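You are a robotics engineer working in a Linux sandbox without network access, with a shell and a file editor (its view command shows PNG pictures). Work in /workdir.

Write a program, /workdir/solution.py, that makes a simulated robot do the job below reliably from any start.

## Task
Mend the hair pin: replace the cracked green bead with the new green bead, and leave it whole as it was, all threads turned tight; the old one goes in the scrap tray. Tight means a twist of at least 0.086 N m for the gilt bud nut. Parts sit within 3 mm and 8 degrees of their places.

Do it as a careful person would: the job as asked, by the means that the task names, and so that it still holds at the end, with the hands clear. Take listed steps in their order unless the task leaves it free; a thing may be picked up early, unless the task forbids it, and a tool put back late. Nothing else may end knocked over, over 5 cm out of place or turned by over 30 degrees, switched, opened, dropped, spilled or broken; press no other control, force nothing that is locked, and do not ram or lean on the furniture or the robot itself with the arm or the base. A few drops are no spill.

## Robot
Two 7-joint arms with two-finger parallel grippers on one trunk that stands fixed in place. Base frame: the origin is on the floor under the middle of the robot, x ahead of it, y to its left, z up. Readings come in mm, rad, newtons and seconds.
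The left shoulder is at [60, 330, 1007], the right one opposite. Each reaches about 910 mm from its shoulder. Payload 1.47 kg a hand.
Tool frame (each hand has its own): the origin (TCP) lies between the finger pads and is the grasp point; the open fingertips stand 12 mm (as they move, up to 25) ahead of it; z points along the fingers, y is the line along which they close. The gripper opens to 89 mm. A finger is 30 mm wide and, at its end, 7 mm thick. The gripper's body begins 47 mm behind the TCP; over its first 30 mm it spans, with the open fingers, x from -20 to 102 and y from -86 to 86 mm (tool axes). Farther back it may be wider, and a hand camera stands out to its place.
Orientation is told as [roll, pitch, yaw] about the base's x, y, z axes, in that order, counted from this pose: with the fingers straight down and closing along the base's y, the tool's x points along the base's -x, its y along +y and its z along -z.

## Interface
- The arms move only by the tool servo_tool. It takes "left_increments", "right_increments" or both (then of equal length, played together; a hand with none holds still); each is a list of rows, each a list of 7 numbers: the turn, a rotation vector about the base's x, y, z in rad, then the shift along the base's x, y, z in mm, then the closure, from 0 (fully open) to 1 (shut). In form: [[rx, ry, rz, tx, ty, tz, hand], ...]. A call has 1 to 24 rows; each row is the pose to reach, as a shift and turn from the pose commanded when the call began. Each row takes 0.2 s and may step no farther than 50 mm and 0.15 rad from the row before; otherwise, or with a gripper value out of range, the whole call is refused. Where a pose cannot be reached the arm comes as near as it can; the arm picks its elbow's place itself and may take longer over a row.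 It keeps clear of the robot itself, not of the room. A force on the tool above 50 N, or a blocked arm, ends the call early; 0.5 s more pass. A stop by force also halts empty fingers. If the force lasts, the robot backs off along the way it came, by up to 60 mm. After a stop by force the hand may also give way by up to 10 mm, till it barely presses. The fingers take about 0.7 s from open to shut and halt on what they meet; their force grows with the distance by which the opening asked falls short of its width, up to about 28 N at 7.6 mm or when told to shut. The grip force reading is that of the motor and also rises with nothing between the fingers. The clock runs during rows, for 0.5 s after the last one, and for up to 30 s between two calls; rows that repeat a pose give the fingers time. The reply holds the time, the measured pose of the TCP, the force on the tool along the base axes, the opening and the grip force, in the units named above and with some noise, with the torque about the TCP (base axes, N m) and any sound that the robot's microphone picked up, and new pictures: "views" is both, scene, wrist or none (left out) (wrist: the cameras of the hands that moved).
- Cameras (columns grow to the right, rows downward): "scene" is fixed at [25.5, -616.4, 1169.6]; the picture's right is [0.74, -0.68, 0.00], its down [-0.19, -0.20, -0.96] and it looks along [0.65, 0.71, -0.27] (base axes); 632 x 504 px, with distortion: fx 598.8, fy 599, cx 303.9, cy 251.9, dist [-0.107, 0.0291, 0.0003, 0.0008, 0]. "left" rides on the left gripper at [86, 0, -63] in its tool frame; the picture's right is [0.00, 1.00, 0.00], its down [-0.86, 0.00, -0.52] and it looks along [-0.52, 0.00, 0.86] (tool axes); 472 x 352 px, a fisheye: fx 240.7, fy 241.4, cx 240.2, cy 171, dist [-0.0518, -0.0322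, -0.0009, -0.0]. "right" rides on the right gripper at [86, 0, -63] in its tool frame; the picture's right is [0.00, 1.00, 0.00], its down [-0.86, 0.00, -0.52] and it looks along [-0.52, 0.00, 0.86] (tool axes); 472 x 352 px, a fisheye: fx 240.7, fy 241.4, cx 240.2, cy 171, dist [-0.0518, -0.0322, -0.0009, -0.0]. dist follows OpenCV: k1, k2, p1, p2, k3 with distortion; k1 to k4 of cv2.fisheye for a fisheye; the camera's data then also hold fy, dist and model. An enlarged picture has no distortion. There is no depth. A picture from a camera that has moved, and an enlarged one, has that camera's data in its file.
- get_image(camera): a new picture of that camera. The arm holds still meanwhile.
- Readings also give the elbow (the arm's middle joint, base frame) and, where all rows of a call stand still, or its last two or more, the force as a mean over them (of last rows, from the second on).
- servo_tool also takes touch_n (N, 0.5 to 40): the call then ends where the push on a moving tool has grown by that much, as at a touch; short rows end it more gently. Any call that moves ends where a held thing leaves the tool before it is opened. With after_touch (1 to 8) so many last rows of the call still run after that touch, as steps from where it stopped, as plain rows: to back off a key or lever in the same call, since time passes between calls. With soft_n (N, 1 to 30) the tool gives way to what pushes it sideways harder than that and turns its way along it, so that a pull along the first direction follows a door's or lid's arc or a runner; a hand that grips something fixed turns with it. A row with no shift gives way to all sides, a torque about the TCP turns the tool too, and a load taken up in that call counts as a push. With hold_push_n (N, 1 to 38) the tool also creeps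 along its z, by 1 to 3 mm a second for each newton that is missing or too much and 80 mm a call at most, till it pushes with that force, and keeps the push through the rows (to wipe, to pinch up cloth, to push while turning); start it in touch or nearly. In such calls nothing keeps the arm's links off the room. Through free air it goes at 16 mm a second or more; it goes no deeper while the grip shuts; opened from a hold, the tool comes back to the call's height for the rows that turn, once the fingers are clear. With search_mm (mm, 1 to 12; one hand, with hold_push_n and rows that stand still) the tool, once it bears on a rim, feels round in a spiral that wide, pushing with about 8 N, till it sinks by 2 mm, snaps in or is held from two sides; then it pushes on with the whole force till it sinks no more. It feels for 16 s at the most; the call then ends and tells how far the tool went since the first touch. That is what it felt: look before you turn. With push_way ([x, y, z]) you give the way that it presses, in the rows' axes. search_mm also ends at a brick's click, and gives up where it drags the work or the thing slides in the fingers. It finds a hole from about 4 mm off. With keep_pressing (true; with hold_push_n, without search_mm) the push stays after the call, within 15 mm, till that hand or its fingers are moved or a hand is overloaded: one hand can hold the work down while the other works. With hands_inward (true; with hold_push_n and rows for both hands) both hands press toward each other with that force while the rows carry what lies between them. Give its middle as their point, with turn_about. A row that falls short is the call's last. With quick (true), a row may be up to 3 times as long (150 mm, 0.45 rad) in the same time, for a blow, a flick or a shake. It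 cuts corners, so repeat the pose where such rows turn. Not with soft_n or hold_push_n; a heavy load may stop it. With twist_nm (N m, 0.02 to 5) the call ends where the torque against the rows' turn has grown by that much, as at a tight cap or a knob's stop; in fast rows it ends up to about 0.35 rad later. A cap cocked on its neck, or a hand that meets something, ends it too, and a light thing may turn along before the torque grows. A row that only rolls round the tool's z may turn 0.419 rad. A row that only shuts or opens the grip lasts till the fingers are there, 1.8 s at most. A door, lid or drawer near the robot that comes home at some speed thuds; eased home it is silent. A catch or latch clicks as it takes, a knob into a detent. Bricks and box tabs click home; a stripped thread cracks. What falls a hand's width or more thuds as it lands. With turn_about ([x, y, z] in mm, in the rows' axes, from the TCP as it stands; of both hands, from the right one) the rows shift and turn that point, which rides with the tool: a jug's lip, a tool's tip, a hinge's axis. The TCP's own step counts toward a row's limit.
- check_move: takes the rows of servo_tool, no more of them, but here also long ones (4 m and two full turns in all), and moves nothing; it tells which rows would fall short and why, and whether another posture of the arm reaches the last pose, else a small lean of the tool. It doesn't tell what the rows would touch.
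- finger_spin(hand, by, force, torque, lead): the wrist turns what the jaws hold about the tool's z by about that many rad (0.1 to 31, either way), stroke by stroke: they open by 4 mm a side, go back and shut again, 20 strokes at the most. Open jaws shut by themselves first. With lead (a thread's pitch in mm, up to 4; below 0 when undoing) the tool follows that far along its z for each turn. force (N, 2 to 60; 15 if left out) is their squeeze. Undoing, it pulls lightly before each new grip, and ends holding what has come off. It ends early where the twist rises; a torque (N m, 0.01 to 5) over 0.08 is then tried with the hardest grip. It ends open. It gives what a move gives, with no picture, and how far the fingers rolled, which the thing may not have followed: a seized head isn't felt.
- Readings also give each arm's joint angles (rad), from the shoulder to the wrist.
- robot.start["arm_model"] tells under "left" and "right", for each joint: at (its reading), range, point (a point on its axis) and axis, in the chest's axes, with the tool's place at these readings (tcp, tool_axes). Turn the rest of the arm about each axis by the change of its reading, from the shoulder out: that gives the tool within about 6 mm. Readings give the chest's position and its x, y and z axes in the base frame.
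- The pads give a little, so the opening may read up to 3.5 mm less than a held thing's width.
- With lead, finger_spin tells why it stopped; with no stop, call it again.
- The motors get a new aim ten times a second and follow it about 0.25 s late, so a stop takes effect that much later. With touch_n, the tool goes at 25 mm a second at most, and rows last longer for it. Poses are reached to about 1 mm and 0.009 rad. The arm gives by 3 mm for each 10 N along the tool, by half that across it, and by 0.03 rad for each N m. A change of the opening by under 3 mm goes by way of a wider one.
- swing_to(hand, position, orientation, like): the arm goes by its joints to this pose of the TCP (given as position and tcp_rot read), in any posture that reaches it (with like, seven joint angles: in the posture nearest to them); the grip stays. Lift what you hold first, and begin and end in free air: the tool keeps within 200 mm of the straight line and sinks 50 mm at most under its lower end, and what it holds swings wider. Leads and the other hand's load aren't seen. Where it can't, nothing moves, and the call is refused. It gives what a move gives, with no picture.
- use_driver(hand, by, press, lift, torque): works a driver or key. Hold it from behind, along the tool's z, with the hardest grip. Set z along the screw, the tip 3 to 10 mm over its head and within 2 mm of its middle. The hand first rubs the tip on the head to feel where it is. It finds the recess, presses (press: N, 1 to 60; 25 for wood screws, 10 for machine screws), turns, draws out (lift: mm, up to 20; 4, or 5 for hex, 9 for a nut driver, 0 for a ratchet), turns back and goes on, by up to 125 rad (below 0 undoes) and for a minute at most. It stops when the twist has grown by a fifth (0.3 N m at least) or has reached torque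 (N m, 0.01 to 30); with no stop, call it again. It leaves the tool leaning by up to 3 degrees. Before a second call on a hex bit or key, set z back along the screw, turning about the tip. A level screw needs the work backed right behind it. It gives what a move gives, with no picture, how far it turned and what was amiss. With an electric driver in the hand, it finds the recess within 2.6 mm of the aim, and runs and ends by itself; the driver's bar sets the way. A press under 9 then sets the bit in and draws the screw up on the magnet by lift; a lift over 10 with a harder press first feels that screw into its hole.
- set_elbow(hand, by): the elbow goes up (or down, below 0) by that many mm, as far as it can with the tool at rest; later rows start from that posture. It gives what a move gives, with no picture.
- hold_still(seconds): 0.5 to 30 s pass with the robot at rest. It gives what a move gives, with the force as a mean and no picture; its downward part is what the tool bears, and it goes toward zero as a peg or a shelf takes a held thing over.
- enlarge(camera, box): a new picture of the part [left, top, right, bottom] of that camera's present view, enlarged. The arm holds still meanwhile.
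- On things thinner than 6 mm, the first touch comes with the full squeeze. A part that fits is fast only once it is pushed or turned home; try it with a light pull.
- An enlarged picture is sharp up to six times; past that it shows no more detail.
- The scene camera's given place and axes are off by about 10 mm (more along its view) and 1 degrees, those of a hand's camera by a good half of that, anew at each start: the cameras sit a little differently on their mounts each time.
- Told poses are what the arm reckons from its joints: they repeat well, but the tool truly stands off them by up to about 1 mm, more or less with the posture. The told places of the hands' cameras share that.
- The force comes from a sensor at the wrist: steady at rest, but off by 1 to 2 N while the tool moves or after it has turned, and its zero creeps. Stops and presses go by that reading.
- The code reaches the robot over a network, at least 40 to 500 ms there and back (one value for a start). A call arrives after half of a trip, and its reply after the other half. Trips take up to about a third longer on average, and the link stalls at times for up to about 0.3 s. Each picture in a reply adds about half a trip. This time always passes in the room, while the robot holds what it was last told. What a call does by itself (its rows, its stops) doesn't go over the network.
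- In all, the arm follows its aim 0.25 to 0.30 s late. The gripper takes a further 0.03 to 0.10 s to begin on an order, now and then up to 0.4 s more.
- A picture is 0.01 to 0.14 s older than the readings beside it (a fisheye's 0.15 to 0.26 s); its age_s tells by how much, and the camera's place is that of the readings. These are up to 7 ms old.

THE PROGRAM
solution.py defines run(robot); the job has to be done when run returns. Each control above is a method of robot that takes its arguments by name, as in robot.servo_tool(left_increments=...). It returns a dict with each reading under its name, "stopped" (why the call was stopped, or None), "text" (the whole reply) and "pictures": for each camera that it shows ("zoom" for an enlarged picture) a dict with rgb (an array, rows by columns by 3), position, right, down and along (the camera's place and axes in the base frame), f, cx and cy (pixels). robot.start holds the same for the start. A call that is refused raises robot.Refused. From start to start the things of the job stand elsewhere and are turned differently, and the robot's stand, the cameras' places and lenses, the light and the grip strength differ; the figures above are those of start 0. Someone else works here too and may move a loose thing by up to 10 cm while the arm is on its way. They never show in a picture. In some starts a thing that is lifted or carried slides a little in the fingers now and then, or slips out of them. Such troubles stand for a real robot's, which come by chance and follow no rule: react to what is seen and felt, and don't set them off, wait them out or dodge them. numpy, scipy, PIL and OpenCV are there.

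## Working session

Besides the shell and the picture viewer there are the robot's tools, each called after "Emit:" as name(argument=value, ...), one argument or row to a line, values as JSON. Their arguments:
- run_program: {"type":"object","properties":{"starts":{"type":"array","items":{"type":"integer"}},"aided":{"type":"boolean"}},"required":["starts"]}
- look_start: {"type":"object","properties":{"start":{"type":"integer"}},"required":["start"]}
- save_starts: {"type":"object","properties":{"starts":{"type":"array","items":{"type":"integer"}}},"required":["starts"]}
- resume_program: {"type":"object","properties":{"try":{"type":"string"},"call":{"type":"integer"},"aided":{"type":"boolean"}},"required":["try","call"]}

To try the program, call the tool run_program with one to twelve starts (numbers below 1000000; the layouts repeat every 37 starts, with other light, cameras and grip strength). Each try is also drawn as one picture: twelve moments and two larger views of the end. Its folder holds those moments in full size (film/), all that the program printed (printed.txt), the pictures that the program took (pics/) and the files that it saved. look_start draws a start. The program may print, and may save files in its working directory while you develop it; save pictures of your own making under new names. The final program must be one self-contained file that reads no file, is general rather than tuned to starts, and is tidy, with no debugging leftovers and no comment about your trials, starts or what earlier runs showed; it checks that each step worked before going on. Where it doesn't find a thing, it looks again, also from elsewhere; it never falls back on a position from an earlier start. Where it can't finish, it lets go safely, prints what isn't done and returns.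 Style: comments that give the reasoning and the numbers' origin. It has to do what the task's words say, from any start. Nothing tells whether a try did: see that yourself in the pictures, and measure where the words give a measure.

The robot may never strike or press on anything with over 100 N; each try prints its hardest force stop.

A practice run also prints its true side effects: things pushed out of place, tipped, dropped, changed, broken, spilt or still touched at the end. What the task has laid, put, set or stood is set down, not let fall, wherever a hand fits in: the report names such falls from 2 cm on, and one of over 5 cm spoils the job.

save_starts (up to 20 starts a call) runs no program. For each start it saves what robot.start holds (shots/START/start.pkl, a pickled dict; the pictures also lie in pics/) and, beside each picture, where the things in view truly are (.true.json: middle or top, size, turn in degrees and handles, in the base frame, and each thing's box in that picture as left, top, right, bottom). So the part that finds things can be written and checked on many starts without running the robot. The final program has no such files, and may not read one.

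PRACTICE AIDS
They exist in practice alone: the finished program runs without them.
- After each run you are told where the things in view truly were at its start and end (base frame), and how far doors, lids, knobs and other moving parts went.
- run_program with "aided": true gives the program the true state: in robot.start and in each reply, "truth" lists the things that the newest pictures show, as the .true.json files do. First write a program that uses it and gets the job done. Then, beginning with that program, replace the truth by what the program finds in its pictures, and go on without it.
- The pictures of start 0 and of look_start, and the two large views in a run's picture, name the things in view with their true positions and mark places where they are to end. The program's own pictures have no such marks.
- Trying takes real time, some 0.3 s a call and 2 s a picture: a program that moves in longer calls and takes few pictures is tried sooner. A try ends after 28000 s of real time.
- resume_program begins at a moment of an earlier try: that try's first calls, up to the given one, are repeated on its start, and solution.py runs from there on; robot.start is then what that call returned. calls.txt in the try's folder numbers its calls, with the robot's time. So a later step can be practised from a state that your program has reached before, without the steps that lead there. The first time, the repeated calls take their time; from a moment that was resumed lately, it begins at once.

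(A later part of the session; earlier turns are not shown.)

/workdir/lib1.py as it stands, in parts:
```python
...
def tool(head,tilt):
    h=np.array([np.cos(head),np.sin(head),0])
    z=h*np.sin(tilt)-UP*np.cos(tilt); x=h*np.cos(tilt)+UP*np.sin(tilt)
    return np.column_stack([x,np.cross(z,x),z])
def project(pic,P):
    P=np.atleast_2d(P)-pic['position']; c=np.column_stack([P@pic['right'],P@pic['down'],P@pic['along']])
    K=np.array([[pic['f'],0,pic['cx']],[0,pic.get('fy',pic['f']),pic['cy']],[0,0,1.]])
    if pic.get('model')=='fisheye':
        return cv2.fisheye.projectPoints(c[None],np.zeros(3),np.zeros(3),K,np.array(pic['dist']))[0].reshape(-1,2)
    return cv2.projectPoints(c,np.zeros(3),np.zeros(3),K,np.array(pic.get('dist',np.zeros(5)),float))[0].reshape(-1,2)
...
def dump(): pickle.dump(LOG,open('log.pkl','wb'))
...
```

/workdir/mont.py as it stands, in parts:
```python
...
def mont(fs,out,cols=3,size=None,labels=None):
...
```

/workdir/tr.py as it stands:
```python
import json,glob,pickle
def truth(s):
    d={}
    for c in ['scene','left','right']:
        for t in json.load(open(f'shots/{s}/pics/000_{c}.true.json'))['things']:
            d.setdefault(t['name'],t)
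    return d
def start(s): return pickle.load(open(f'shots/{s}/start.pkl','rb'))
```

View /workdir/pics/a.png

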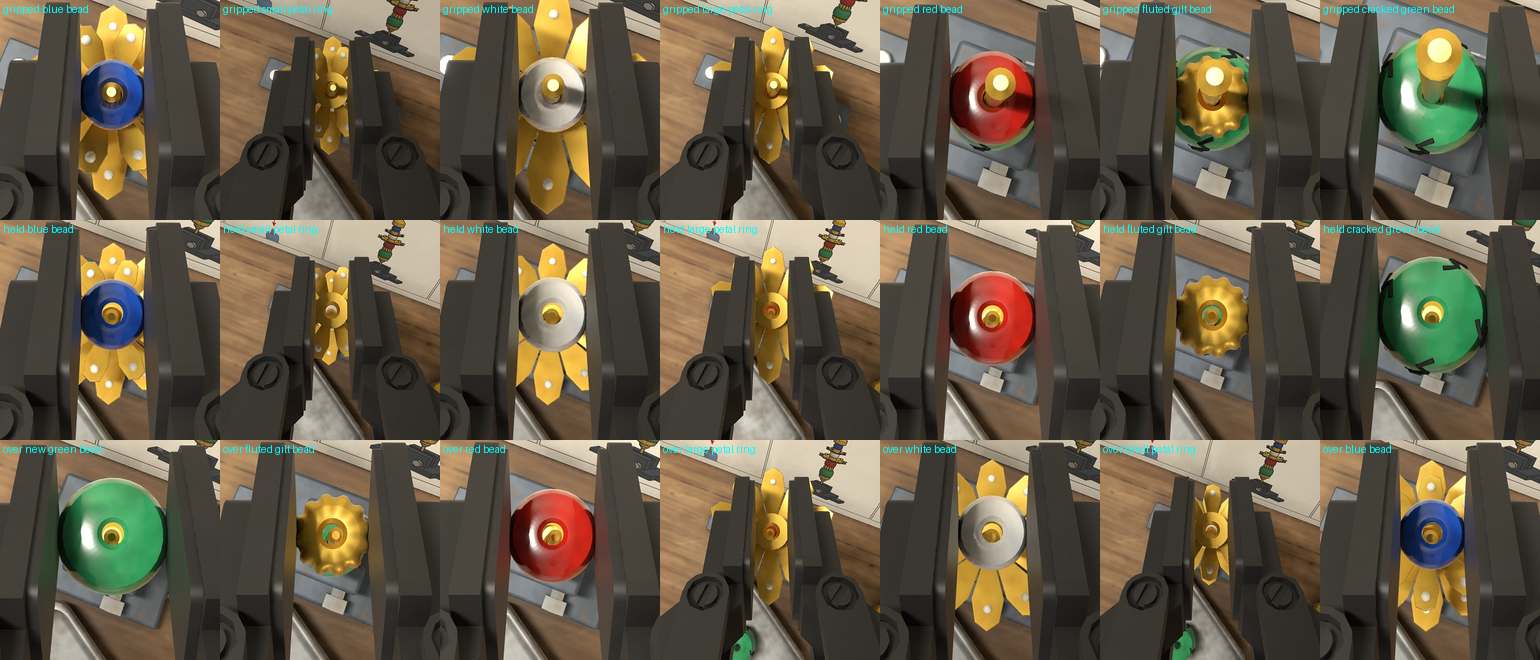

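```bash
cd /workdir; rm -rf runs/007_start7/printed.txt runs/007_start7/calls.txt; cat > kin.py <<'E'
from lib1 import *
from tr import start
M=start(0)['arm_model']; CH=np.array([0,0,1007.])
TILT=np.radians(50); CORNER=np.array([-15,0,25.5])
def rod(a,t):
    K=np.array([[0,-a[2],a[1]],[a[2],0,-a[0]],[-a[1],a[0],0]]); return np.eye(3)+np.sin(t)*K+(1-np.cos(t))*K@K
def fk(q,side='left'):
    m=M[side]; R=np.eye(3); t=CH.copy(); P=[];A=[]
    for i in range(7):
        p=np.array(m['point'][i]);a=np.array(m['axis'][i]); P.append(R@p+t);A.append(R@a)
        r=rod(a,q[i]-m['at'][i]); t=t+R@(p-r@p); R=R@r
    tcp=R@m['tcp']+t; P=np.array(P);A=np.array(A)
    return tcp,R@np.array(m['tool_axes']).T,np.vstack([np.cross(A,tcp-P).T/300,A.T]),P
def ik(p,R,q,side='left',n=40):
    q=np.array(q,float)
    for i in range(n):
        t,Q,J,_=fk(q,side); e=np.r_[(p-t)/300,Rot.from_matrix(R@Q.T).as_rotvec()]
        if np.abs(e).max()<3e-4: break
        d=J.T@np.linalg.solve(J@J.T+1e-3*np.eye(6),e); q+=d*min(1,.3/np.abs(d).max())
    return q,np.abs(e).max()
def path(q,p,R,side='left'):
    t,Q,_,_=fk(q,side); v=Rot.from_matrix(R@Q.T).as_rotvec(); n=int(max(np.linalg.norm(p-t)/20,np.linalg.norm(v)/.07))+1
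    for i in range(1,n+1): q,e=ik(t+(p-t)*i/n,Rot.from_rotvec(v*i/n).as_matrix()@Q,q,side)
    return q,e
def at(xy,z,R): return np.array([xy[0],xy[1],z])-R@CORNER
if __name__=='__main__':
    np.set_printoptions(precision=2,suppress=True,linewidth=150)
    R=tool(np.radians(-20),TILT)
    q=np.array([-0.951, -0.831, 1.442, 2.22, 1.454, 0.445, -0.723])
    for dy in (190,-190,0): q,e=path(q,at([525,20+dy],925,R),R); print(q)
    q=np.array([0.976, 0.059, -0.527, 2.192, -1.08, 0.065, 1.164])
    for dy in (170,-170,0): q,e=path(q,at([545,20+dy],925,R),R); print(q)
    for seed in ([.3,.7,.6,1.8,-1.6,.7,1.5],[0,.9,1,1.8,-1.6,.7,1.0]):
      for off in (10,20):
        print('seed',seed,'off',off)
        for xy in ([675,20],[675,120],[690,-180],[560,0],[560,330],[690,330]):
          for z,t in ((721,TILT),(905,TILT))+(((885,0),) if xy[0]==675 else ()):
            h=np.arctan2(xy[1]-330,xy[0]-60)+np.radians(off); R=tool(h,t)
            q,e=ik(at(xy,z,R) if t else np.array([*xy,910]),R,seed); P=fk(q)[3]; print(xy,z,round(np.degrees(h)),q,'%.3f'%e,P[3].round(),P[5].round())
E
python3 kin.py
```

```text
[-0.89 -0.7   1.18  2.61  1.91  0.54 -1.52]
[-1.11 -1.09  1.79  1.86  1.26  0.38 -0.14]
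[-0.96 -0.67  1.68  2.29  1.76  0.17 -1.02]
[ 1.32 -0.18 -1.17  2.3  -2.58 -0.07  2.33]
[ 1.27  0.41 -0.54  1.9  -1.06  0.2   1.48]
[ 1.29  0.1  -0.83  2.22 -1.76  0.04  1.89]
seed [0.3, 0.7, 0.6, 1.8, -1.6, 0.7, 1.5] off 10
[675, 20] 721 -17 [ 0.03  0.87  0.48  1.71 -2.38  0.41  2.18] 0.000 [ 313.  298. 1160.] [529. 129. 941.]
[675, 20] 905 -17 [-0.08  0.49  0.56  1.84 -1.67  0.26  1.56] 0.000 [ 238.  316. 1245.] [ 506.  150. 1091.]
[675, 20] 885 -17 [ 0.14  1.01  0.78  0.84 -0.64  1.47  0.4 ] 0.000 [ 321.  256. 1130.] [ 617.   69. 1157.]
[675, 120] 721 -9 [-0.1   0.76  0.45  1.87 -2.49  0.43  2.34] 0.000 [ 298.  331. 1186.] [521. 199. 948.]
[675, 120] 905 -9 [-0.19  0.36  0.49  1.98 -1.76  0.2   1.71] 0.000 [ 207.  334. 1266.] [ 497.  224. 1100.]
[675, 120] 885 -9 [-0.15  0.83  0.8   1.21 -0.58  1.32  0.46] 0.000 [ 304.  329. 1178.] [ 613.  164. 1157.]
[690, -180] 721 -29 [ 0.34  1.25  0.53  1.11 -1.89  0.34  1.51] 0.000 [ 327.  208. 1057.] [550. -16. 904.]
[690, -180] 905 -29 [ 0.23  0.92  0.68  1.29 -1.45  0.46  1.12] 0.000 [ 303.  239. 1153.] [ 530.  -14. 1066.]
[560, 0] 721 -23 [ 0.03  0.68  0.57  2.08 -2.57  0.53  2.41] 0.000 [ 278.  296. 1207.] [431. 111. 951.]
[560, 0] 905 -23 [-0.09  0.22  0.62  2.14 -1.91  0.17  1.88] 0.000 [ 167.  309. 1284.] [ 420.  139. 1110.]
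[560, 330] 721 10 [-0.33  0.4   0.34  2.42 -2.75  0.58  2.81] 0.000 [ 218.  365. 1257.] [405. 328. 963.]
[560, 330] 905 10 [-0.33 -0.11  0.24  2.41 -2.23  0.06  2.31] 0.000 [  83.  325. 1304.] [ 387.  357. 1131.]
[690, 330] 721 10 [-0.32  0.69  0.34  1.94 -2.56  0.41  2.51] 0.000 [ 278.  385. 1201.] [525. 347. 954.]
[690, 330] 905 10 [-0.37  0.28  0.31  2.03 -1.82  0.13  1.82] 0.000 [ 186.  362. 1275.] [ 493.  370. 1106.]
seed [0.3, 0.7, 0.6, 1.8, -1.6, 0.7, 1.5] off 20
[675, 20] 721 -7 [ 0.13  0.85  0.43  1.73 -2.17  0.53  2.19] 0.000 [ 306.  276. 1165.] [513. 102. 941.]
[675, 20] 905 -7 [-0.01  0.47  0.57  1.84 -1.61  0.45  1.67] 0.000 [ 234.  304. 1247.] [ 491.  118. 1097.]
[675, 20] 885 -7 [ 0.15  1.01  0.76  0.85 -0.62  1.46  0.57] 0.000 [ 320.  255. 1131.] [ 616.   68. 1157.]
[675, 120] 721 1 [ 0.01  0.74  0.39  1.89 -2.25  0.54  2.33] 0.000 [ 294.  308. 1190.] [509. 172. 948.]
[675, 120] 905 1 [-0.12  0.34  0.5   1.99 -1.64  0.39  1.76] 0.000 [ 203.  323. 1268.] [ 484.  191. 1103.]
[675, 120] 885 1 [-0.14  0.82  0.78  1.21 -0.56  1.32  0.63] 0.000 [ 303.  327. 1179.] [ 613.  163. 1157.]
[690, -180] 721 -19 [ 0.4   1.23  0.52  1.11 -1.85  0.51  1.64] 0.000 [ 318.  192. 1061.] [530. -45. 912.]
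[690, -180] 905 -19 [ 0.32  0.9   0.64  1.26 -1.49  0.62  1.3 ] 0.000 [ 294.  220. 1155.] [ 514.  -42. 1076.]
[560, 0] 721 -13 [ 0.15  0.66  0.5   2.09 -2.34  0.63  2.41] 0.000 [ 269.  273. 1211.] [414.  87. 951.]
[560, 0] 905 -13 [-0.01  0.2   0.62  2.17 -1.71  0.36  1.87] 0.000 [ 159.  301. 1286.] [ 397.  113. 1109.]
[560, 330] 721 20 [-0.22  0.4   0.3   2.42 -2.46  0.64  2.74] 0.000 [ 221.  350. 1257.] [405. 305. 961.]
[560, 330] 905 20 [-0.32 -0.14  0.3   2.49 -1.79  0.22  2.04] 0.000 [  73.  318. 1304.] [ 371.  333. 1118.]
[690, 330] 721 20 [-0.22  0.68  0.28  1.95 -2.29  0.51  2.45] 0.000 [ 281.  364. 1204.] [522. 320. 952.]
[690, 330] 905 20 [-0.32  0.26  0.34  2.06 -1.64  0.33  1.81] 0.000 [ 183.  352. 1277.] [ 489.  335. 1106.]
seed [0, 0.9, 1, 1.8, -1.6, 0.7, 1.0] off 10
[675, 20] 721 -17 [-0.24  1.03  0.82  1.77 -2.38  0.59  1.91] 0.000 [ 331.  358. 1128.] [521. 141. 927.]
[675, 20] 905 -17 [-0.41  0.66  1.01  1.86 -1.8   0.49  1.5 ] 0.000 [ 263.  370. 1221.] [ 503.  151. 1087.]
[675, 20] 885 -17 [ 0.08  1.08  0.99  0.83 -0.83  1.53  0.46] 0.000 [ 328.  264. 1119.] [ 619.   72. 1157.]
[675, 120] 721 -9 [-0.43  0.94  0.82  1.92 -2.45  0.61  2.03] 0.000 [ 310.  403. 1152.] [510. 215. 933.]
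[675, 120] 905 -9 [-0.62  0.52  1.02  2.   -1.84  0.42  1.61] 0.000 [ 224.  393. 1247.] [ 492.  225. 1094.]
[675, 120] 885 -9 [-0.25  0.94  1.04  1.19 -0.78  1.41  0.54] 0.000 [ 316.  349. 1158.] [ 617.  169. 1157.]
[690, -180] 721 -29 [ 0.2   1.35  0.81  1.14 -2.05  0.49  1.42] 0.000 [ 340.  234. 1037.] [546. -14. 899.]
[690, -180] 905 -29 [ 0.09  1.04  0.98  1.29 -1.67  0.62  1.12] 0.000 [ 323.  262. 1130.] [ 530.  -13. 1066.]
[560, 0] 721 -23 [-0.31  0.89  0.91  2.13 -2.53  0.7   2.09] 0.000 [ 308.  367. 1167.] [426. 130. 937.]
[560, 0] 905 -23 [-0.58  0.39  1.18  2.18 -1.9   0.37  1.74] 0.000 [ 196.  361. 1270.] [ 415.  144. 1101.]
[560, 330] 721 10 [-0.89  0.58  0.85  2.46 -2.67  0.71  2.47] 0.000 [ 209.  452. 1234.] [393. 349. 953.]
[560, 330] 905 10 [-0.88 -0.13  0.8   2.37 -2.38  0.01  2.51] 0.000 [  87.  304. 1302.] [ 395.  346. 1138.]
[690, 330] 721 10 [-0.72  0.85  0.75  1.99 -2.49  0.59  2.15] 0.000 [ 268.  464. 1173.] [510. 363. 940.]
[690, 330] 905 10 [-0.92  0.4   0.94  2.06 -1.84  0.33  1.7 ] 0.000 [ 181.  419. 1264.] [ 487.  371. 1099.]
seed [0, 0.9, 1, 1.8, -1.6, 0.7, 1.0] off 20
[675, 20] 721 -7 [-0.15  0.99  0.79  1.77 -2.25  0.74  2.  ] 0.000 [ 328.  334. 1136.] [506. 110. 932.]
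[675, 20] 905 -7 [-0.32  0.63  0.98  1.85 -1.76  0.66  1.63] 0.000 [ 260.  350. 1226.] [ 489.  118. 1095.]
[675, 20] 885 -7 [ 0.09  1.08  0.98  0.83 -0.82  1.53  0.63] 0.000 [ 327.  263. 1119.] [ 619.   71. 1157.]
[675, 120] 721 1 [-0.33  0.9   0.78  1.93 -2.3   0.75  2.11] 0.000 [ 311.  376. 1160.] [500. 182. 938.]
[675, 120] 905 1 [-0.53  0.49  1.    2.   -1.76  0.59  1.72] 0.000 [ 224.  374. 1252.] [ 482.  191. 1100.]
[675, 120] 885 1 [-0.25  0.93  1.03  1.19 -0.77  1.4   0.71] 0.000 [ 315.  348. 1160.] [ 617.  168. 1157.]
[690, -180] 721 -19 [ 0.27  1.32  0.79  1.13 -2.03  0.65  1.58] 0.000 [ 332.  215. 1044.] [527. -44. 908.]
[690, -180] 905 -19 [ 0.18  1.02  0.93  1.26 -1.7   0.77  1.3 ] 0.000 [ 314.  241. 1135.] [ 513.  -42. 1076.]
[560, 0] 721 -13 [-0.2   0.84  0.87  2.13 -2.37  0.83  2.19] 0.000 [ 304.  338. 1177.] [408. 100. 941.]
[560, 0] 905 -13 [-0.48  0.35  1.16  2.18 -1.78  0.53  1.82] 0.000 [ 189.  343. 1275.] [ 395.  115. 1106.]
[560, 330] 721 20 [-0.75  0.54  0.8   2.45 -2.44  0.81  2.51] 0.000 [ 220.  427. 1239.] [395. 318. 954.]
[560, 330] 905 20 [-1.05 -0.24  0.98  2.46 -1.82  0.08  2.14] 0.000 [  78.  273. 1299.] [ 376.  331. 1123.]
[690, 330] 721 20 [-0.62  0.81  0.72  2.   -2.31  0.72  2.21] 0.000 [ 276.  440. 1180.] [509. 329. 942.]
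[690, 330] 905 20 [-0.83  0.38  0.93  2.07 -1.74  0.51  1.78] 0.000 [ 184.  404. 1267.] [ 487.  335. 1104.]
```

```bash
cd /workdir; cat > dat.py <<'E'
import pickle,glob,os,numpy as np
from tr import truth
def logs(pat):
    for d in sorted(glob.glob('runs/'+pat)):
        if os.path.exists(d+'/log.pkl'): yield d,int(d.split('start')[1]),pickle.load(open(d+'/log.pkl','rb'))
def pic(r): return list(r['pictures'].values())[0]
E
cat > cal0.py <<'E'
from lib1 import *
from dat import *
from scipy.optimize import least_squares
from scipy.ndimage import map_coordinates,gaussian_filter
np.set_printoptions(precision=2,suppress=True,linewidth=170)
# model params: pad tip z, pad half width, plate tip z, plate half width, outer y, pad rear z, inner y, step z
m0=np.array([22.5,14.5,23.5,15,6.5,-17,0,9.])
def edges(m,w):
    zt,xp,zf,xf,yo,zr,yi,zs=m; h=w/2; E=[]
    for s in (-1,1):
        y=s*(h+yi); o=s*(h+yo)
        E+=[((9,y,zt),(-11,y,zt),(0,-s,0)),((-xp,y,zt-4),(-xp,y,zr+4),(0,-s,0)),((xf,s*(h+3.2),zf),(xf,s*(h+5.8),zf),(0,0,1)),((xf,o,zf-2),(xf,o,zs+4),(0,s,0)),
            ((-xp,s*(h+.5),zr),(-xp,s*(h+1.6),zr),(0,0,-1))]
    P=[];D=[];N=[]
    for (a,b,n),k in zip(E,[12,16,6,6,3]*2):
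        a=np.array(a);b=np.array(b)
        for t in np.linspace(0,1,k): P.append(a+(b-a)*t);D.append((b-a)/np.linalg.norm(b-a));N.append(n)
    return np.array(P),np.array(D),np.array(N,float)
def camtool(r):
    p=pic(r); R=r['R']; return R.T@(p['position']-r['p']),R.T@np.column_stack([p['right'],p['down'],p['along']])
def proj(r,x,P):
    c,A=camtool(r); p=pic(r); q=(P-c-x[:3])@(Rot.from_rotvec(x[3:6]).as_matrix()@A)
    return q[:,:2]/q[:,2:]*p['f']+[p['cx'],p['cy']]
def geo(r,x,m):
    P,D,N=edges(m,r['op']); u=proj(r,x,P); d=proj(r,x,P+D*.1)-u; n=np.column_stack([-d[:,1],d[:,0]]); n/=np.linalg.norm(n,axis=1)[:,None]
    n*=np.sign(((proj(r,x,P+N*.1)-u)*n).sum(1))[:,None]; return u,n
def lg(r): return gaussian_filter(np.log(pic(r)['rgb'][...,0]+15.),.7)
def samp(g,u): return map_coordinates(g,[u[...,1],u[...,0]],order=1,mode='nearest')
def coarse(r,m):
    g=gaussian_filter(lg(r),1.5); best=(-9,)
    u,n=geo(r,np.zeros(6),m); c=u.mean(0); s=np.arange(-70,71,2.); S=np.stack(np.meshgrid(s,s),-1).reshape(-1,1,2)
    for k in np.arange(.85,1.17,.02):
        v=c+(u-c)*k; sc=np.clip(samp(g,v+S+3*n)-samp(g,v+S-3*n),-.2,.4).mean(1); i=sc.argmax()
        if sc[i]>best[0]: best=(sc[i],v+S[i])
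    P=edges(m,r['op'])[0]
    return np.r_[least_squares(lambda x:(proj(r,np.r_[x,0,0,0],P)-best[1]).ravel(),np.zeros(3)).x,0,0,0]
def meas(r,x,m,w):
    g=lg(r); u,n=geo(r,x,m); t=np.arange(-w,w+.01,.1); q=u[:,None]+t[None,:,None]*n[:,None]
    d=np.exp(samp(g,q+n[:,None]*.8))-np.exp(samp(g,q-n[:,None]*.8)); i=d.argmax(1); return q[np.arange(len(u)),i],n
if __name__=='__main__':
    Rs=[[r for t,r in L if t=='fingers'] for d,s,L in logs('00[67]*')]; S=[s for d,s,L in logs('00[67]*')]
    X=np.array([coarse(rs[1],m0) for rs in Rs]); m=m0.copy()
    pr=np.array([4,4,4,.007,.007,.007])
    for w in (8,6,4,3,2):
        Ms=[[meas(r,x,m,w) for r in rs] for rs,x in zip(Rs,X)]
        def f(v):
            m=v[:8]; X=v[8:].reshape(-1,6)*pr; o=[(m-m0)/np.array([2,1,.3,.1,1,5,.1,.01])*.3,v[8:]*.3]; 
            for rs,x,ms in zip(Rs,X,Ms):
                for r,(q,n) in zip(rs,ms): o.append(((proj(r,x,edges_c(tuple(m),r['op']))-q)*n).sum(1))
            return np.concatenate(o)
        import functools
        edges_c=functools.lru_cache(None)(lambda m,w:edges(m,w)[0])
        o=least_squares(f,np.r_[m,(X/pr).ravel()],loss='soft_l1',f_scale=.4,max_nfev=12); m=o.x[:8]; X=o.x[8:].reshape(-1,6)*pr; print(m,np.median(np.abs(o.fun)))
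    for s,x in zip(S,X): print(s,x[:3],np.degrees(x[3:]))
    print(X.mean(0)/pr,X.std(0)/pr)
    pickle.dump((m,dict(zip(S,X))),open('cal0.pkl','wb'))
    ims=[]
    for rs,x in list(zip(Rs,X))[:2]:
        im=cv2.resize(pic(rs[1])['rgb'],None,fx=2,fy=2)
        for u in geo(rs[1],x,m)[0]: cv2.circle(im,tuple(np.round(u*2+.5).astype(int)),1,(0,255,0),-1)
        ims.append(im[150:850])
    from mont import mont; mont(ims,'pics/a.png',2)
E
time python3 cal0.py
```

```text
[ 22.72  14.51  22.97  14.89   7.39 -16.46  -0.08   9.  ] 0.8392921165281111
[ 26.78  19.7   26.25  13.97  11.1  -17.07   2.98   9.  ] 0.7222552494333523
[ 34.71  29.14  33.66  11.49  18.42 -17.98   8.67   9.  ] 0.6891001069267686
[ 42.46  36.15  40.72  11.45  25.25 -18.6   14.1    9.  ] 0.6331243573852077
[ 44.11  37.45  41.55  12.28  26.28 -18.59  15.17   9.  ] 0.6730933153847299
0 [ 35.32   6.98 -30.88] [-0.24 -0.45 -0.14]
1 [ 38.05  -5.91 -23.82] [ 0.09 -0.06 -0.26]
10 [ 24.77   2.47 -31.08] [-0.08  0.34 -0.23]
17 [ 38.22  -3.94 -13.33] [ 0.23 -0.12  0.21]
20 [ 38.29   8.06 -32.17] [ 0.39  0.63 -0.28]
25 [29.28 -7.15 -9.36] [ 0.16 -1.34 -0.5 ]
28 [ 32.73   4.66 -27.35] [-0.26  0.42 -0.2 ]
3 [ 42.4   -4.72 -27.63] [-0.12  0.55 -0.05]
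32 [ 39.36  -1.95 -23.86] [-0.05  1.07  0.31]
34 [ 50.3   -3.48 -34.94] [-0.95  0.03 -0.78]
6 [ 31.72   9.32 -19.1 ] [-0.19 -0.02  0.21]
8 [ 42.58   2.99 -46.86] [ 0.06  0.14 -0.16]
11 [ 36.28  -2.06 -22.07] [ 0.63  0.17 -0.08]
13 [ 40.15   8.02 -23.42] [-0.65  0.98 -0.05]
23 [ 47.62  -3.29 -28.08] [-0.78 -0.05  0.35]
24 [ 39.47  -1.56 -54.43] [0.51 0.41 0.15]
27 [ 51.01  -2.05 -43.1 ] [ 0.04 -0.11 -0.26]
4 [ 27.39 -12.28 -29.08] [-0.22 -0.13  0.35]
9 [ 50.6  -11.3  -19.84] [ 0.03  0.5  -0.43]
[ 9.68 -0.23 -7.11 -0.19  0.39 -0.24] [1.86 1.55 2.67 0.99 1.3  0.74]
real	0m19.355s
user	0m24.305s
sys	0m0.364s
```

View /workdir/pics/a.png

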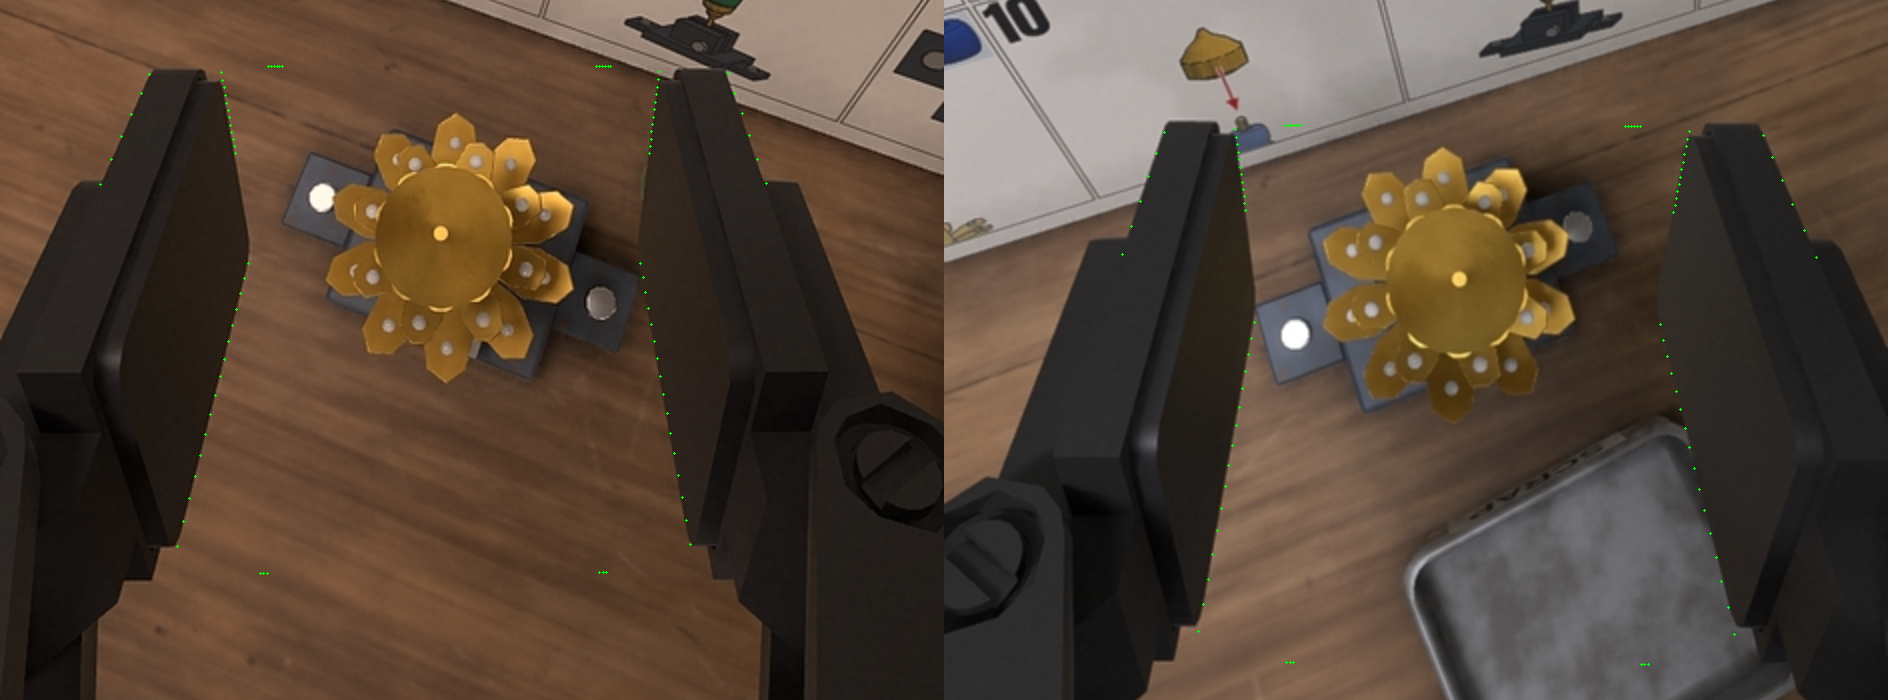

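```bash
cd /workdir; ls; cat lib1.py; nproc; free -g
```

```text
cal0.pkl
cal0.py
dat.py
e1.py
e2.py
e3.py
e3b.py
e4.py
kin.py
lib0.py
lib1.py
mont.py
pics
runs
shots
solution.py
start0
tr.py
import numpy as np, cv2, pickle
from scipy.spatial.transform import Rotation as Rot
R0=np.diag([-1.,1.,-1.]); UP=np.array([0,0,1.])
def rot_of(rpy): return Rot.from_euler('xyz',rpy).as_matrix()@R0
def rpy_of(R): return Rot.from_matrix(R@R0.T).as_euler('xyz')
def tool(head,tilt):
    h=np.array([np.cos(head),np.sin(head),0])
    z=h*np.sin(tilt)-UP*np.cos(tilt); x=h*np.cos(tilt)+UP*np.sin(tilt)
    return np.column_stack([x,np.cross(z,x),z])
def project(pic,P):
    P=np.atleast_2d(P)-pic['position']; c=np.column_stack([P@pic['right'],P@pic['down'],P@pic['along']])
    K=np.array([[pic['f'],0,pic['cx']],[0,pic.get('fy',pic['f']),pic['cy']],[0,0,1.]])
    if pic.get('model')=='fisheye':
        return cv2.fisheye.projectPoints(c[None],np.zeros(3),np.zeros(3),K,np.array(pic['dist']))[0].reshape(-1,2)
    return cv2.projectPoints(c,np.zeros(3),np.zeros(3),K,np.array(pic.get('dist',np.zeros(5)),float))[0].reshape(-1,2)
LOG=[]
def keep(tag,r):
    LOG.append((tag,r)); return r
def dump(): pickle.dump(LOG,open('log.pkl','wb'))
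class Arm:
    def __init__(s,robot,side):
        s.r=robot; s.side=side; s.last=robot.start; s.g=1-robot.start[side+'_opening']/89.5 if robot.start[side+'_finger_force']<8 else 1.
        s.g=max(0,s.g); s.sync()
        pic=robot.start.get('pictures',{}).get(side) or robot.get_image(camera=side)['pictures'][side]
        s.lens=pic; s.cp=s.R.T@(pic['position']-s.p); s.cR=s.R.T@np.column_stack([pic['right'],pic['down'],pic['along']])
    def sync(s): s.cmdp=s.p; s.cmdR=s.R
    @property
    def p(s): return np.array(s.last[s.side+'_position'])
    @property
    def R(s): return rot_of(s.last[s.side+'_tcp_rot'])
    @property
    def F(s): return np.array(s.last[s.side+'_contact_force'])
    @property
    def op(s): return s.last[s.side+'_opening']
    def cam(s):
        A=s.R@s.cR
        return dict(s.lens,position=s.p+s.R@s.cp,right=A[:,0],down=A[:,1],along=A[:,2])
    def zoom(s,P,half,tag):
        u,v=project(s.cam(),P)[0]
        r=s.r.enlarge(camera=s.side,box=[int(u-half),int(v-half),int(u+half),int(v+half)])
        r=dict(r,p=s.p,R=s.R,op=s.op); return keep(tag,r)
    def pic(s,tag):
        r=s.r.get_image(camera=s.side); r=dict(r,p=s.p,R=s.R,op=s.op); return keep(tag,r)
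    def rows(s,rows,**k):
        s.last=s.r.servo_tool(**{s.side+'_increments':[list(map(float,r)) for r in rows]},**k)
        for l in s.last['text'].split('\n'):
            if 'sound' in l or 'heard' in l or 'left the' in l or 'short' in l: print('   !!',s.last['time_s'],l)
        return s.last
    def go(s,p=None,R=None,w=None,step=40,hold=0,**k):
        p=s.cmdp if p is None else np.array(p,float); R=s.cmdR if R is None else R
        if w is not None: s.g=float(np.clip(1-w/89.7,0,1))
        while True:
            d=p-s.cmdp; v=Rot.from_matrix(R@s.cmdR.T).as_rotvec()
            n=max(1,int(np.ceil(max(np.linalg.norm(d)/step,np.linalg.norm(v)/.14))))
            m=min(n,24-hold)
            rows=[[*(v*i/n),*(d*i/n),s.g] for i in range(1,m+1)]
            s.rows(rows+[rows[-1]]*hold,**k)
            f=m/n
            if s.last['stopped'] and d@d>0: f=np.clip((s.p-s.cmdp)@d/(d@d),0,1)
            s.cmdp=s.cmdp+d*f; s.cmdR=Rot.from_rotvec(v*f).as_matrix()@s.cmdR
            if np.linalg.norm(s.cmdp-s.p)>3 or 'hold_push_n' in k or 'soft_n' in k:
                print('   off',s.p-s.cmdp,s.last['stopped']); s.sync()
            elif not k:
                s.cmdp=s.cmdp+.2*(s.p-s.cmdp); s.cmdR=Rot.from_rotvec(.2*Rot.from_matrix(s.R@s.cmdR.T).as_rotvec()).as_matrix()@s.cmdR
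            if m==n or s.last['stopped']: return s.last
    def swing(s,p,R,**k):
        s.last=s.r.swing_to(hand=s.side,position=list(map(float,p)),orientation=list(map(float,rpy_of(R))),**k); s.cmdp=np.array(p,float); s.cmdR=R
    def say(s,t=''):
        l=s.last; k=s.side+'_'
        print(t,'t',l['time_s'],l[k+'position'],'e',np.round(s.p-s.cmdp,1),'F',l[k+'contact_force'],'op',l[k+'opening'],l[k+'finger_force'],(l['stopped'] or '')[:75])
2
               total        used        free      shared  buff/cache   available
Mem:               3           0           3           0           0           3
Swap:              0           0           0
```

```bash
cd /workdir; cat e3b.py; cat dat.py tr.py mont.py kin.py
```

```text
TILT=np.radians(50); CORNER=np.array([-15,0,25.5])
PARTS=[('blue bead',858,12,16,1.2),('small petal ring',847,11,14,5),('white bead',835,12,17,1.2),('large petal ring',824,11,14,5),('red bead',808,16,21,1.5),('fluted gilt bead',798,10,18,1.2),('cracked green bead',778,20,26,3)]
def tr(r,name):
    for t in r.get('truth',[]):
        if t['name']==name: return t
def brief(t): return None if t is None else (t['centre'],t['yaw'],t['tilt'])
def run(robot):
    try: run_(robot)
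    finally:
        dump(); print('.'*1500)
def run_(robot):
    T={t['name']:t for t in robot.start['truth']}
    pin=np.array(T['gilt bud nut']['centre'][:2]); tray=np.array(T['pin scrap']['top'][:2]); new=np.array(T['new green bead']['centre'][:2])
    side='left' if pin[1]>0 else 'right'; sg=1 if side=='left' else -1
    o=Arm(robot,'right' if sg>0 else 'left'); o.go([330,-sg*330,1170])
    a=Arm(robot,side)
    head=np.radians(-20*sg); R=tool(head,TILT); V=tool(head,0)
    def at(xy,z,R=R): return np.array([xy[0],xy[1],z])-R@CORNER
    spots=[]
    c=[np.array([x,pin[1]+y]) for x in (580,650) for y in np.arange(-280,340,10)]
    c.sort(key=lambda q:np.linalg.norm(q-pin)+(60 if (q[1]-pin[1])*sg<0 else 0))
    for q in c:
        if np.linalg.norm(q-pin)>(110 if (q[1]-pin[1])*sg>0 else 140) and np.linalg.norm(q-tray)>105 and np.linalg.norm(q-new)>70 and all(np.linalg.norm(q-s)>69 for s in spots): spots.append(q)
    print(spots[:7])
    keep('start',robot.start); a.swing(at([pin[0]-90,pin[1]],980),R,like=[.6,.3,0,2.3,0,-.4,0]); print(a.last[side+'_joint angles'])
    for dy in (170,-170,0):
        a.go(at([pin[0]-130,pin[1]+sg*dy],925),w=3); a.pic('survey'); print(a.last[side+'_joint angles'])
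    a.go(w=50); a.zoom(a.p+a.R@[0,0,15],88,'fingers')
    rng=np.random.default_rng(int(abs(robot.start['left_position'][2]*10))); ang=rng.uniform(0,6.28,2); ecc=1.5*np.column_stack([np.cos(ang),np.sin(ang)]); print('ecc',ecc)
    a.go(at(pin,912),w=50); a.zoom(a.p+a.R@[0,0,15],88,'fingers'); a.zoom([*pin,880],40,'nut top'); a.g=.55
    a.go([*pin,935],V); a.zoom([*pin,870],60,'nut side'); print(a.last[side+'_joint angles'])
    a.go([*(pin+ecc[0]),895],step=5,touch_n=4); a.say('at nut'); a.zoom([*pin,880],45,'nut side')
    for k in range(5):
        a.last=robot.finger_spin(hand=side,by=-31,lead=-1.0,force=15); a.say('spin %s'%a.last.get('fingers rolled'))
        if a.last['stopped']: break
    a.sync(); a.g=1
    a.go(a.cmdp+UP*20,step=4); a.go([*pin,925],V)
    r=a.zoom(a.p-UP*14,40,'nut held'); t=tr(r,'gilt bud nut'); print(brief(t),a.p); dz=a.p[2]-t['foot_top_z'][0]
    q=spots[0]
    a.go([*q,925]); a.go([*q,755]); a.go([*q,740],step=1.5,touch_n=2); a.say('nut down')
    a.go(w=36); r=a.zoom([*q,730],40,'nut put'); print(brief(tr(r,'gilt bud nut')))
    a.go([*q,930])
    where={'gilt bud nut':q,'new green bead':new}
    for (name,z,h,d,lift),q in zip(PARTS,spots[1:7]+[tray]):
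        print('---',name)
        a.go(at(pin,900),R,w=d+10); a.zoom([*pin,z+h],50,'on pin '+name)
        a.go(at(pin,z+lift+12),step=20)
        a.go(at(pin,z+lift),step=2,touch_n=3); a.say('down')
        a.go(w=0); a.say('grip')
        r=a.zoom(a.p+R@CORNER+UP*(h-lift),40 if d>14 else 65,'gripped '+name)
        a.go(at(pin,895),step=8); a.say('lifted')
        r=a.zoom(a.p+R@CORNER+UP*(h-lift),40 if d>14 else 65,'held '+name); print(brief(tr(r,name)),np.round(a.p+R@CORNER+UP*(h/2-lift),1))
        if name.startswith('cracked'):
            r=a.pic('tray'); t=tr(r,'pin scrap'); q=np.array(t['top'][:2]) if t else q
            a.go(at(q,895)); r=a.pic('tray'); t=tr(r,'pin scrap'); q=np.array(t['top'][:2]) if t else q
        a.go(at(q,895)); a.go(at(q,732+lift)); a.go(at(q,715+lift),step=1.5,touch_n=2); a.say('put')
        a.go(w=d+9); a.go(at(q,760)); r=a.zoom([*q,725],50,'put '+name); print(brief(tr(r,name)),q)
        a.go(at(q,900)); where[name]=q
    for name,z,h,d,lift in [('new green bead',778,20,26,3)]+PARTS[5::-1]:
        print('+++',name); q=where[name]
        a.go(at(q,900),w=d+10); r=a.pic('find '+name); q=tr(r,name)['centre'][:2]
        a.go(at(q,900)); a.go(at(q,760)); r=a.zoom([*q,725],50,'lies '+name); print(brief(tr(r,name))); q=tr(r,name)['centre'][:2]
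        a.go(at(q,745)); a.go(at(q,720+lift),step=3,touch_n=3); a.say('down')
        a.go(w=0); a.say('grip')
        a.go(at(q,900)); a.go(at(pin,900)); a.go(at(pin,882+lift)); a.say('over')
        r=a.zoom(a.p+R@CORNER+UP*(h-lift),40 if d>14 else 65,'over '+name); print(brief(tr(r,name)),np.round(a.p+R@CORNER+UP*(h/2-lift),1))
        a.go(at(pin,868+lift),step=1,touch_n=5); a.say('thread')
        a.go(at(pin,z+lift-2),step=4,touch_n=5); a.say('seat'); print('  left',(a.p+R@CORNER)[2]-z-lift)
        a.go(w=d+9); a.go(at(pin,900),step=20); r=a.zoom([*pin,z+h],50,'seated '+name); print(brief(tr(r,name)))
    q=where['gilt bud nut']
    a.go([*q,930],V,w=36); a.go([*q,790]); r=a.zoom([*q,730],50,'nut lies'); q=tr(r,'gilt bud nut')['centre'][:2]
    a.go([*q,770]); a.go([*q,746.5],step=3,touch_n=3); a.go(w=0); a.say('nut grip')
    a.go([*q,930]); a.go([*pin,930]); a.go([*pin,908]); r=a.zoom(a.p-UP*14,40,'nut over'); print(brief(tr(r,'gilt bud nut')),a.p)
    a.go([*(pin+ecc[1]),908]); a.go([*(pin+ecc[1]),895],step=.7,touch_n=3); a.say('nut on')
    for k in range(5):
        a.last=robot.finger_spin(hand=side,by=31,lead=1.0,force=15,torque=.12); a.say('spin %s'%a.last.get('fingers rolled'))
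        print([l for l in a.last['text'].split('\n') if not l.startswith(('left','right','chest'))],a.last[side+'_torque'])
        r=a.zoom([*pin,875],40,'nut spun'); print(brief(tr(r,'gilt bud nut')))
        if a.last['stopped']: break
    a.sync(); a.g=.5; a.go(); a.go(a.cmdp+UP*50)
import pickle,glob,os,numpy as np
from tr import truth
def logs(pat):
    for d in sorted(glob.glob('runs/'+pat)):
        if os.path.exists(d+'/log.pkl'): yield d,int(d.split('start')[1]),pickle.load(open(d+'/log.pkl','rb'))
def pic(r): return list(r['pictures'].values())[0]
import json,glob,pickle
def truth(s):
    d={}
    for c in ['scene','left','right']:
        for t in json.load(open(f'shots/{s}/pics/000_{c}.true.json'))['things']:
            d.setdefault(t['name'],t)
    return d
def start(s): return pickle.load(open(f'shots/{s}/start.pkl','rb'))
import sys
from PIL import Image, ImageDraw
def mont(fs,out,cols=3,size=None,labels=None):
    ims=[Image.open(f).convert('RGB') if isinstance(f,str) else Image.fromarray(f) for f in fs]
    if size: ims=[i.resize((int(i.width*size/max(i.size)),int(i.height*size/max(i.size))),Image.LANCZOS) for i in ims]
    w=max(i.width for i in ims);h=max(i.height for i in ims)
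    W=Image.new('RGB',(w*cols,h*((len(ims)+cols-1)//cols)))
    for k,i in enumerate(ims):
        W.paste(i,(w*(k%cols),h*(k//cols)))
        t=labels[k] if labels else (fs[k].split('/')[-1] if isinstance(fs[k],str) else '')
        ImageDraw.Draw(W).text((w*(k%cols)+3,h*(k//cols)+3),t,fill=(0,255,255))
    W.save(out)
if __name__=='__main__': mont(sys.argv[4:],sys.argv[1],int(sys.argv[2]),int(sys.argv[3]))
from lib1 import *
from tr import start
M=start(0)['arm_model']; CH=np.array([0,0,1007.])
TILT=np.radians(50); CORNER=np.array([-15,0,25.5])
def rod(a,t):
    K=np.array([[0,-a[2],a[1]],[a[2],0,-a[0]],[-a[1],a[0],0]]); return np.eye(3)+np.sin(t)*K+(1-np.cos(t))*K@K
def fk(q,side='left'):
    m=M[side]; R=np.eye(3); t=CH.copy(); P=[];A=[]
    for i in range(7):
        p=np.array(m['point'][i]);a=np.array(m['axis'][i]); P.append(R@p+t);A.append(R@a)
        r=rod(a,q[i]-m['at'][i]); t=t+R@(p-r@p); R=R@r
    tcp=R@m['tcp']+t; P=np.array(P);A=np.array(A)
    return tcp,R@np.array(m['tool_axes']).T,np.vstack([np.cross(A,tcp-P).T/300,A.T]),P
def ik(p,R,q,side='left',n=40):
    q=np.array(q,float)
    for i in range(n):
        t,Q,J,_=fk(q,side); e=np.r_[(p-t)/300,Rot.from_matrix(R@Q.T).as_rotvec()]
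        if np.abs(e).max()<3e-4: break
        d=J.T@np.linalg.solve(J@J.T+1e-3*np.eye(6),e); q+=d*min(1,.3/np.abs(d).max())
    return q,np.abs(e).max()
def path(q,p,R,side='left'):
    t,Q,_,_=fk(q,side); v=Rot.from_matrix(R@Q.T).as_rotvec(); n=int(max(np.linalg.norm(p-t)/20,np.linalg.norm(v)/.07))+1
    for i in range(1,n+1): q,e=ik(t+(p-t)*i/n,Rot.from_rotvec(v*i/n).as_matrix()@Q,q,side)
    return q,e
def at(xy,z,R): return np.array([xy[0],xy[1],z])-R@CORNER
if __name__=='__main__':
    np.set_printoptions(precision=2,suppress=True,linewidth=150)
    R=tool(np.radians(-20),TILT)
    q=np.array([-0.951, -0.831, 1.442, 2.22, 1.454, 0.445, -0.723])
    for dy in (190,-190,0): q,e=path(q,at([525,20+dy],925,R),R); print(q)
    q=np.array([0.976, 0.059, -0.527, 2.192, -1.08, 0.065, 1.164])
    for dy in (170,-170,0): q,e=path(q,at([545,20+dy],925,R),R); print(q)
    for seed in ([.3,.7,.6,1.8,-1.6,.7,1.5],[0,.9,1,1.8,-1.6,.7,1.0]):
      for off in (10,20):
        print('seed',seed,'off',off)
        for xy in ([675,20],[675,120],[690,-180],[560,0],[560,330],[690,330]):
          for z,t in ((721,TILT),(905,TILT))+(((885,0),) if xy[0]==675 else ()):
            h=np.arctan2(xy[1]-330,xy[0]-60)+np.radians(off); R=tool(h,t)
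            q,e=ik(at(xy,z,R) if t else np.array([*xy,910]),R,seed); P=fk(q)[3]; print(xy,z,round(np.degrees(h)),q,'%.3f'%e,P[3].round(),P[5].round())
```

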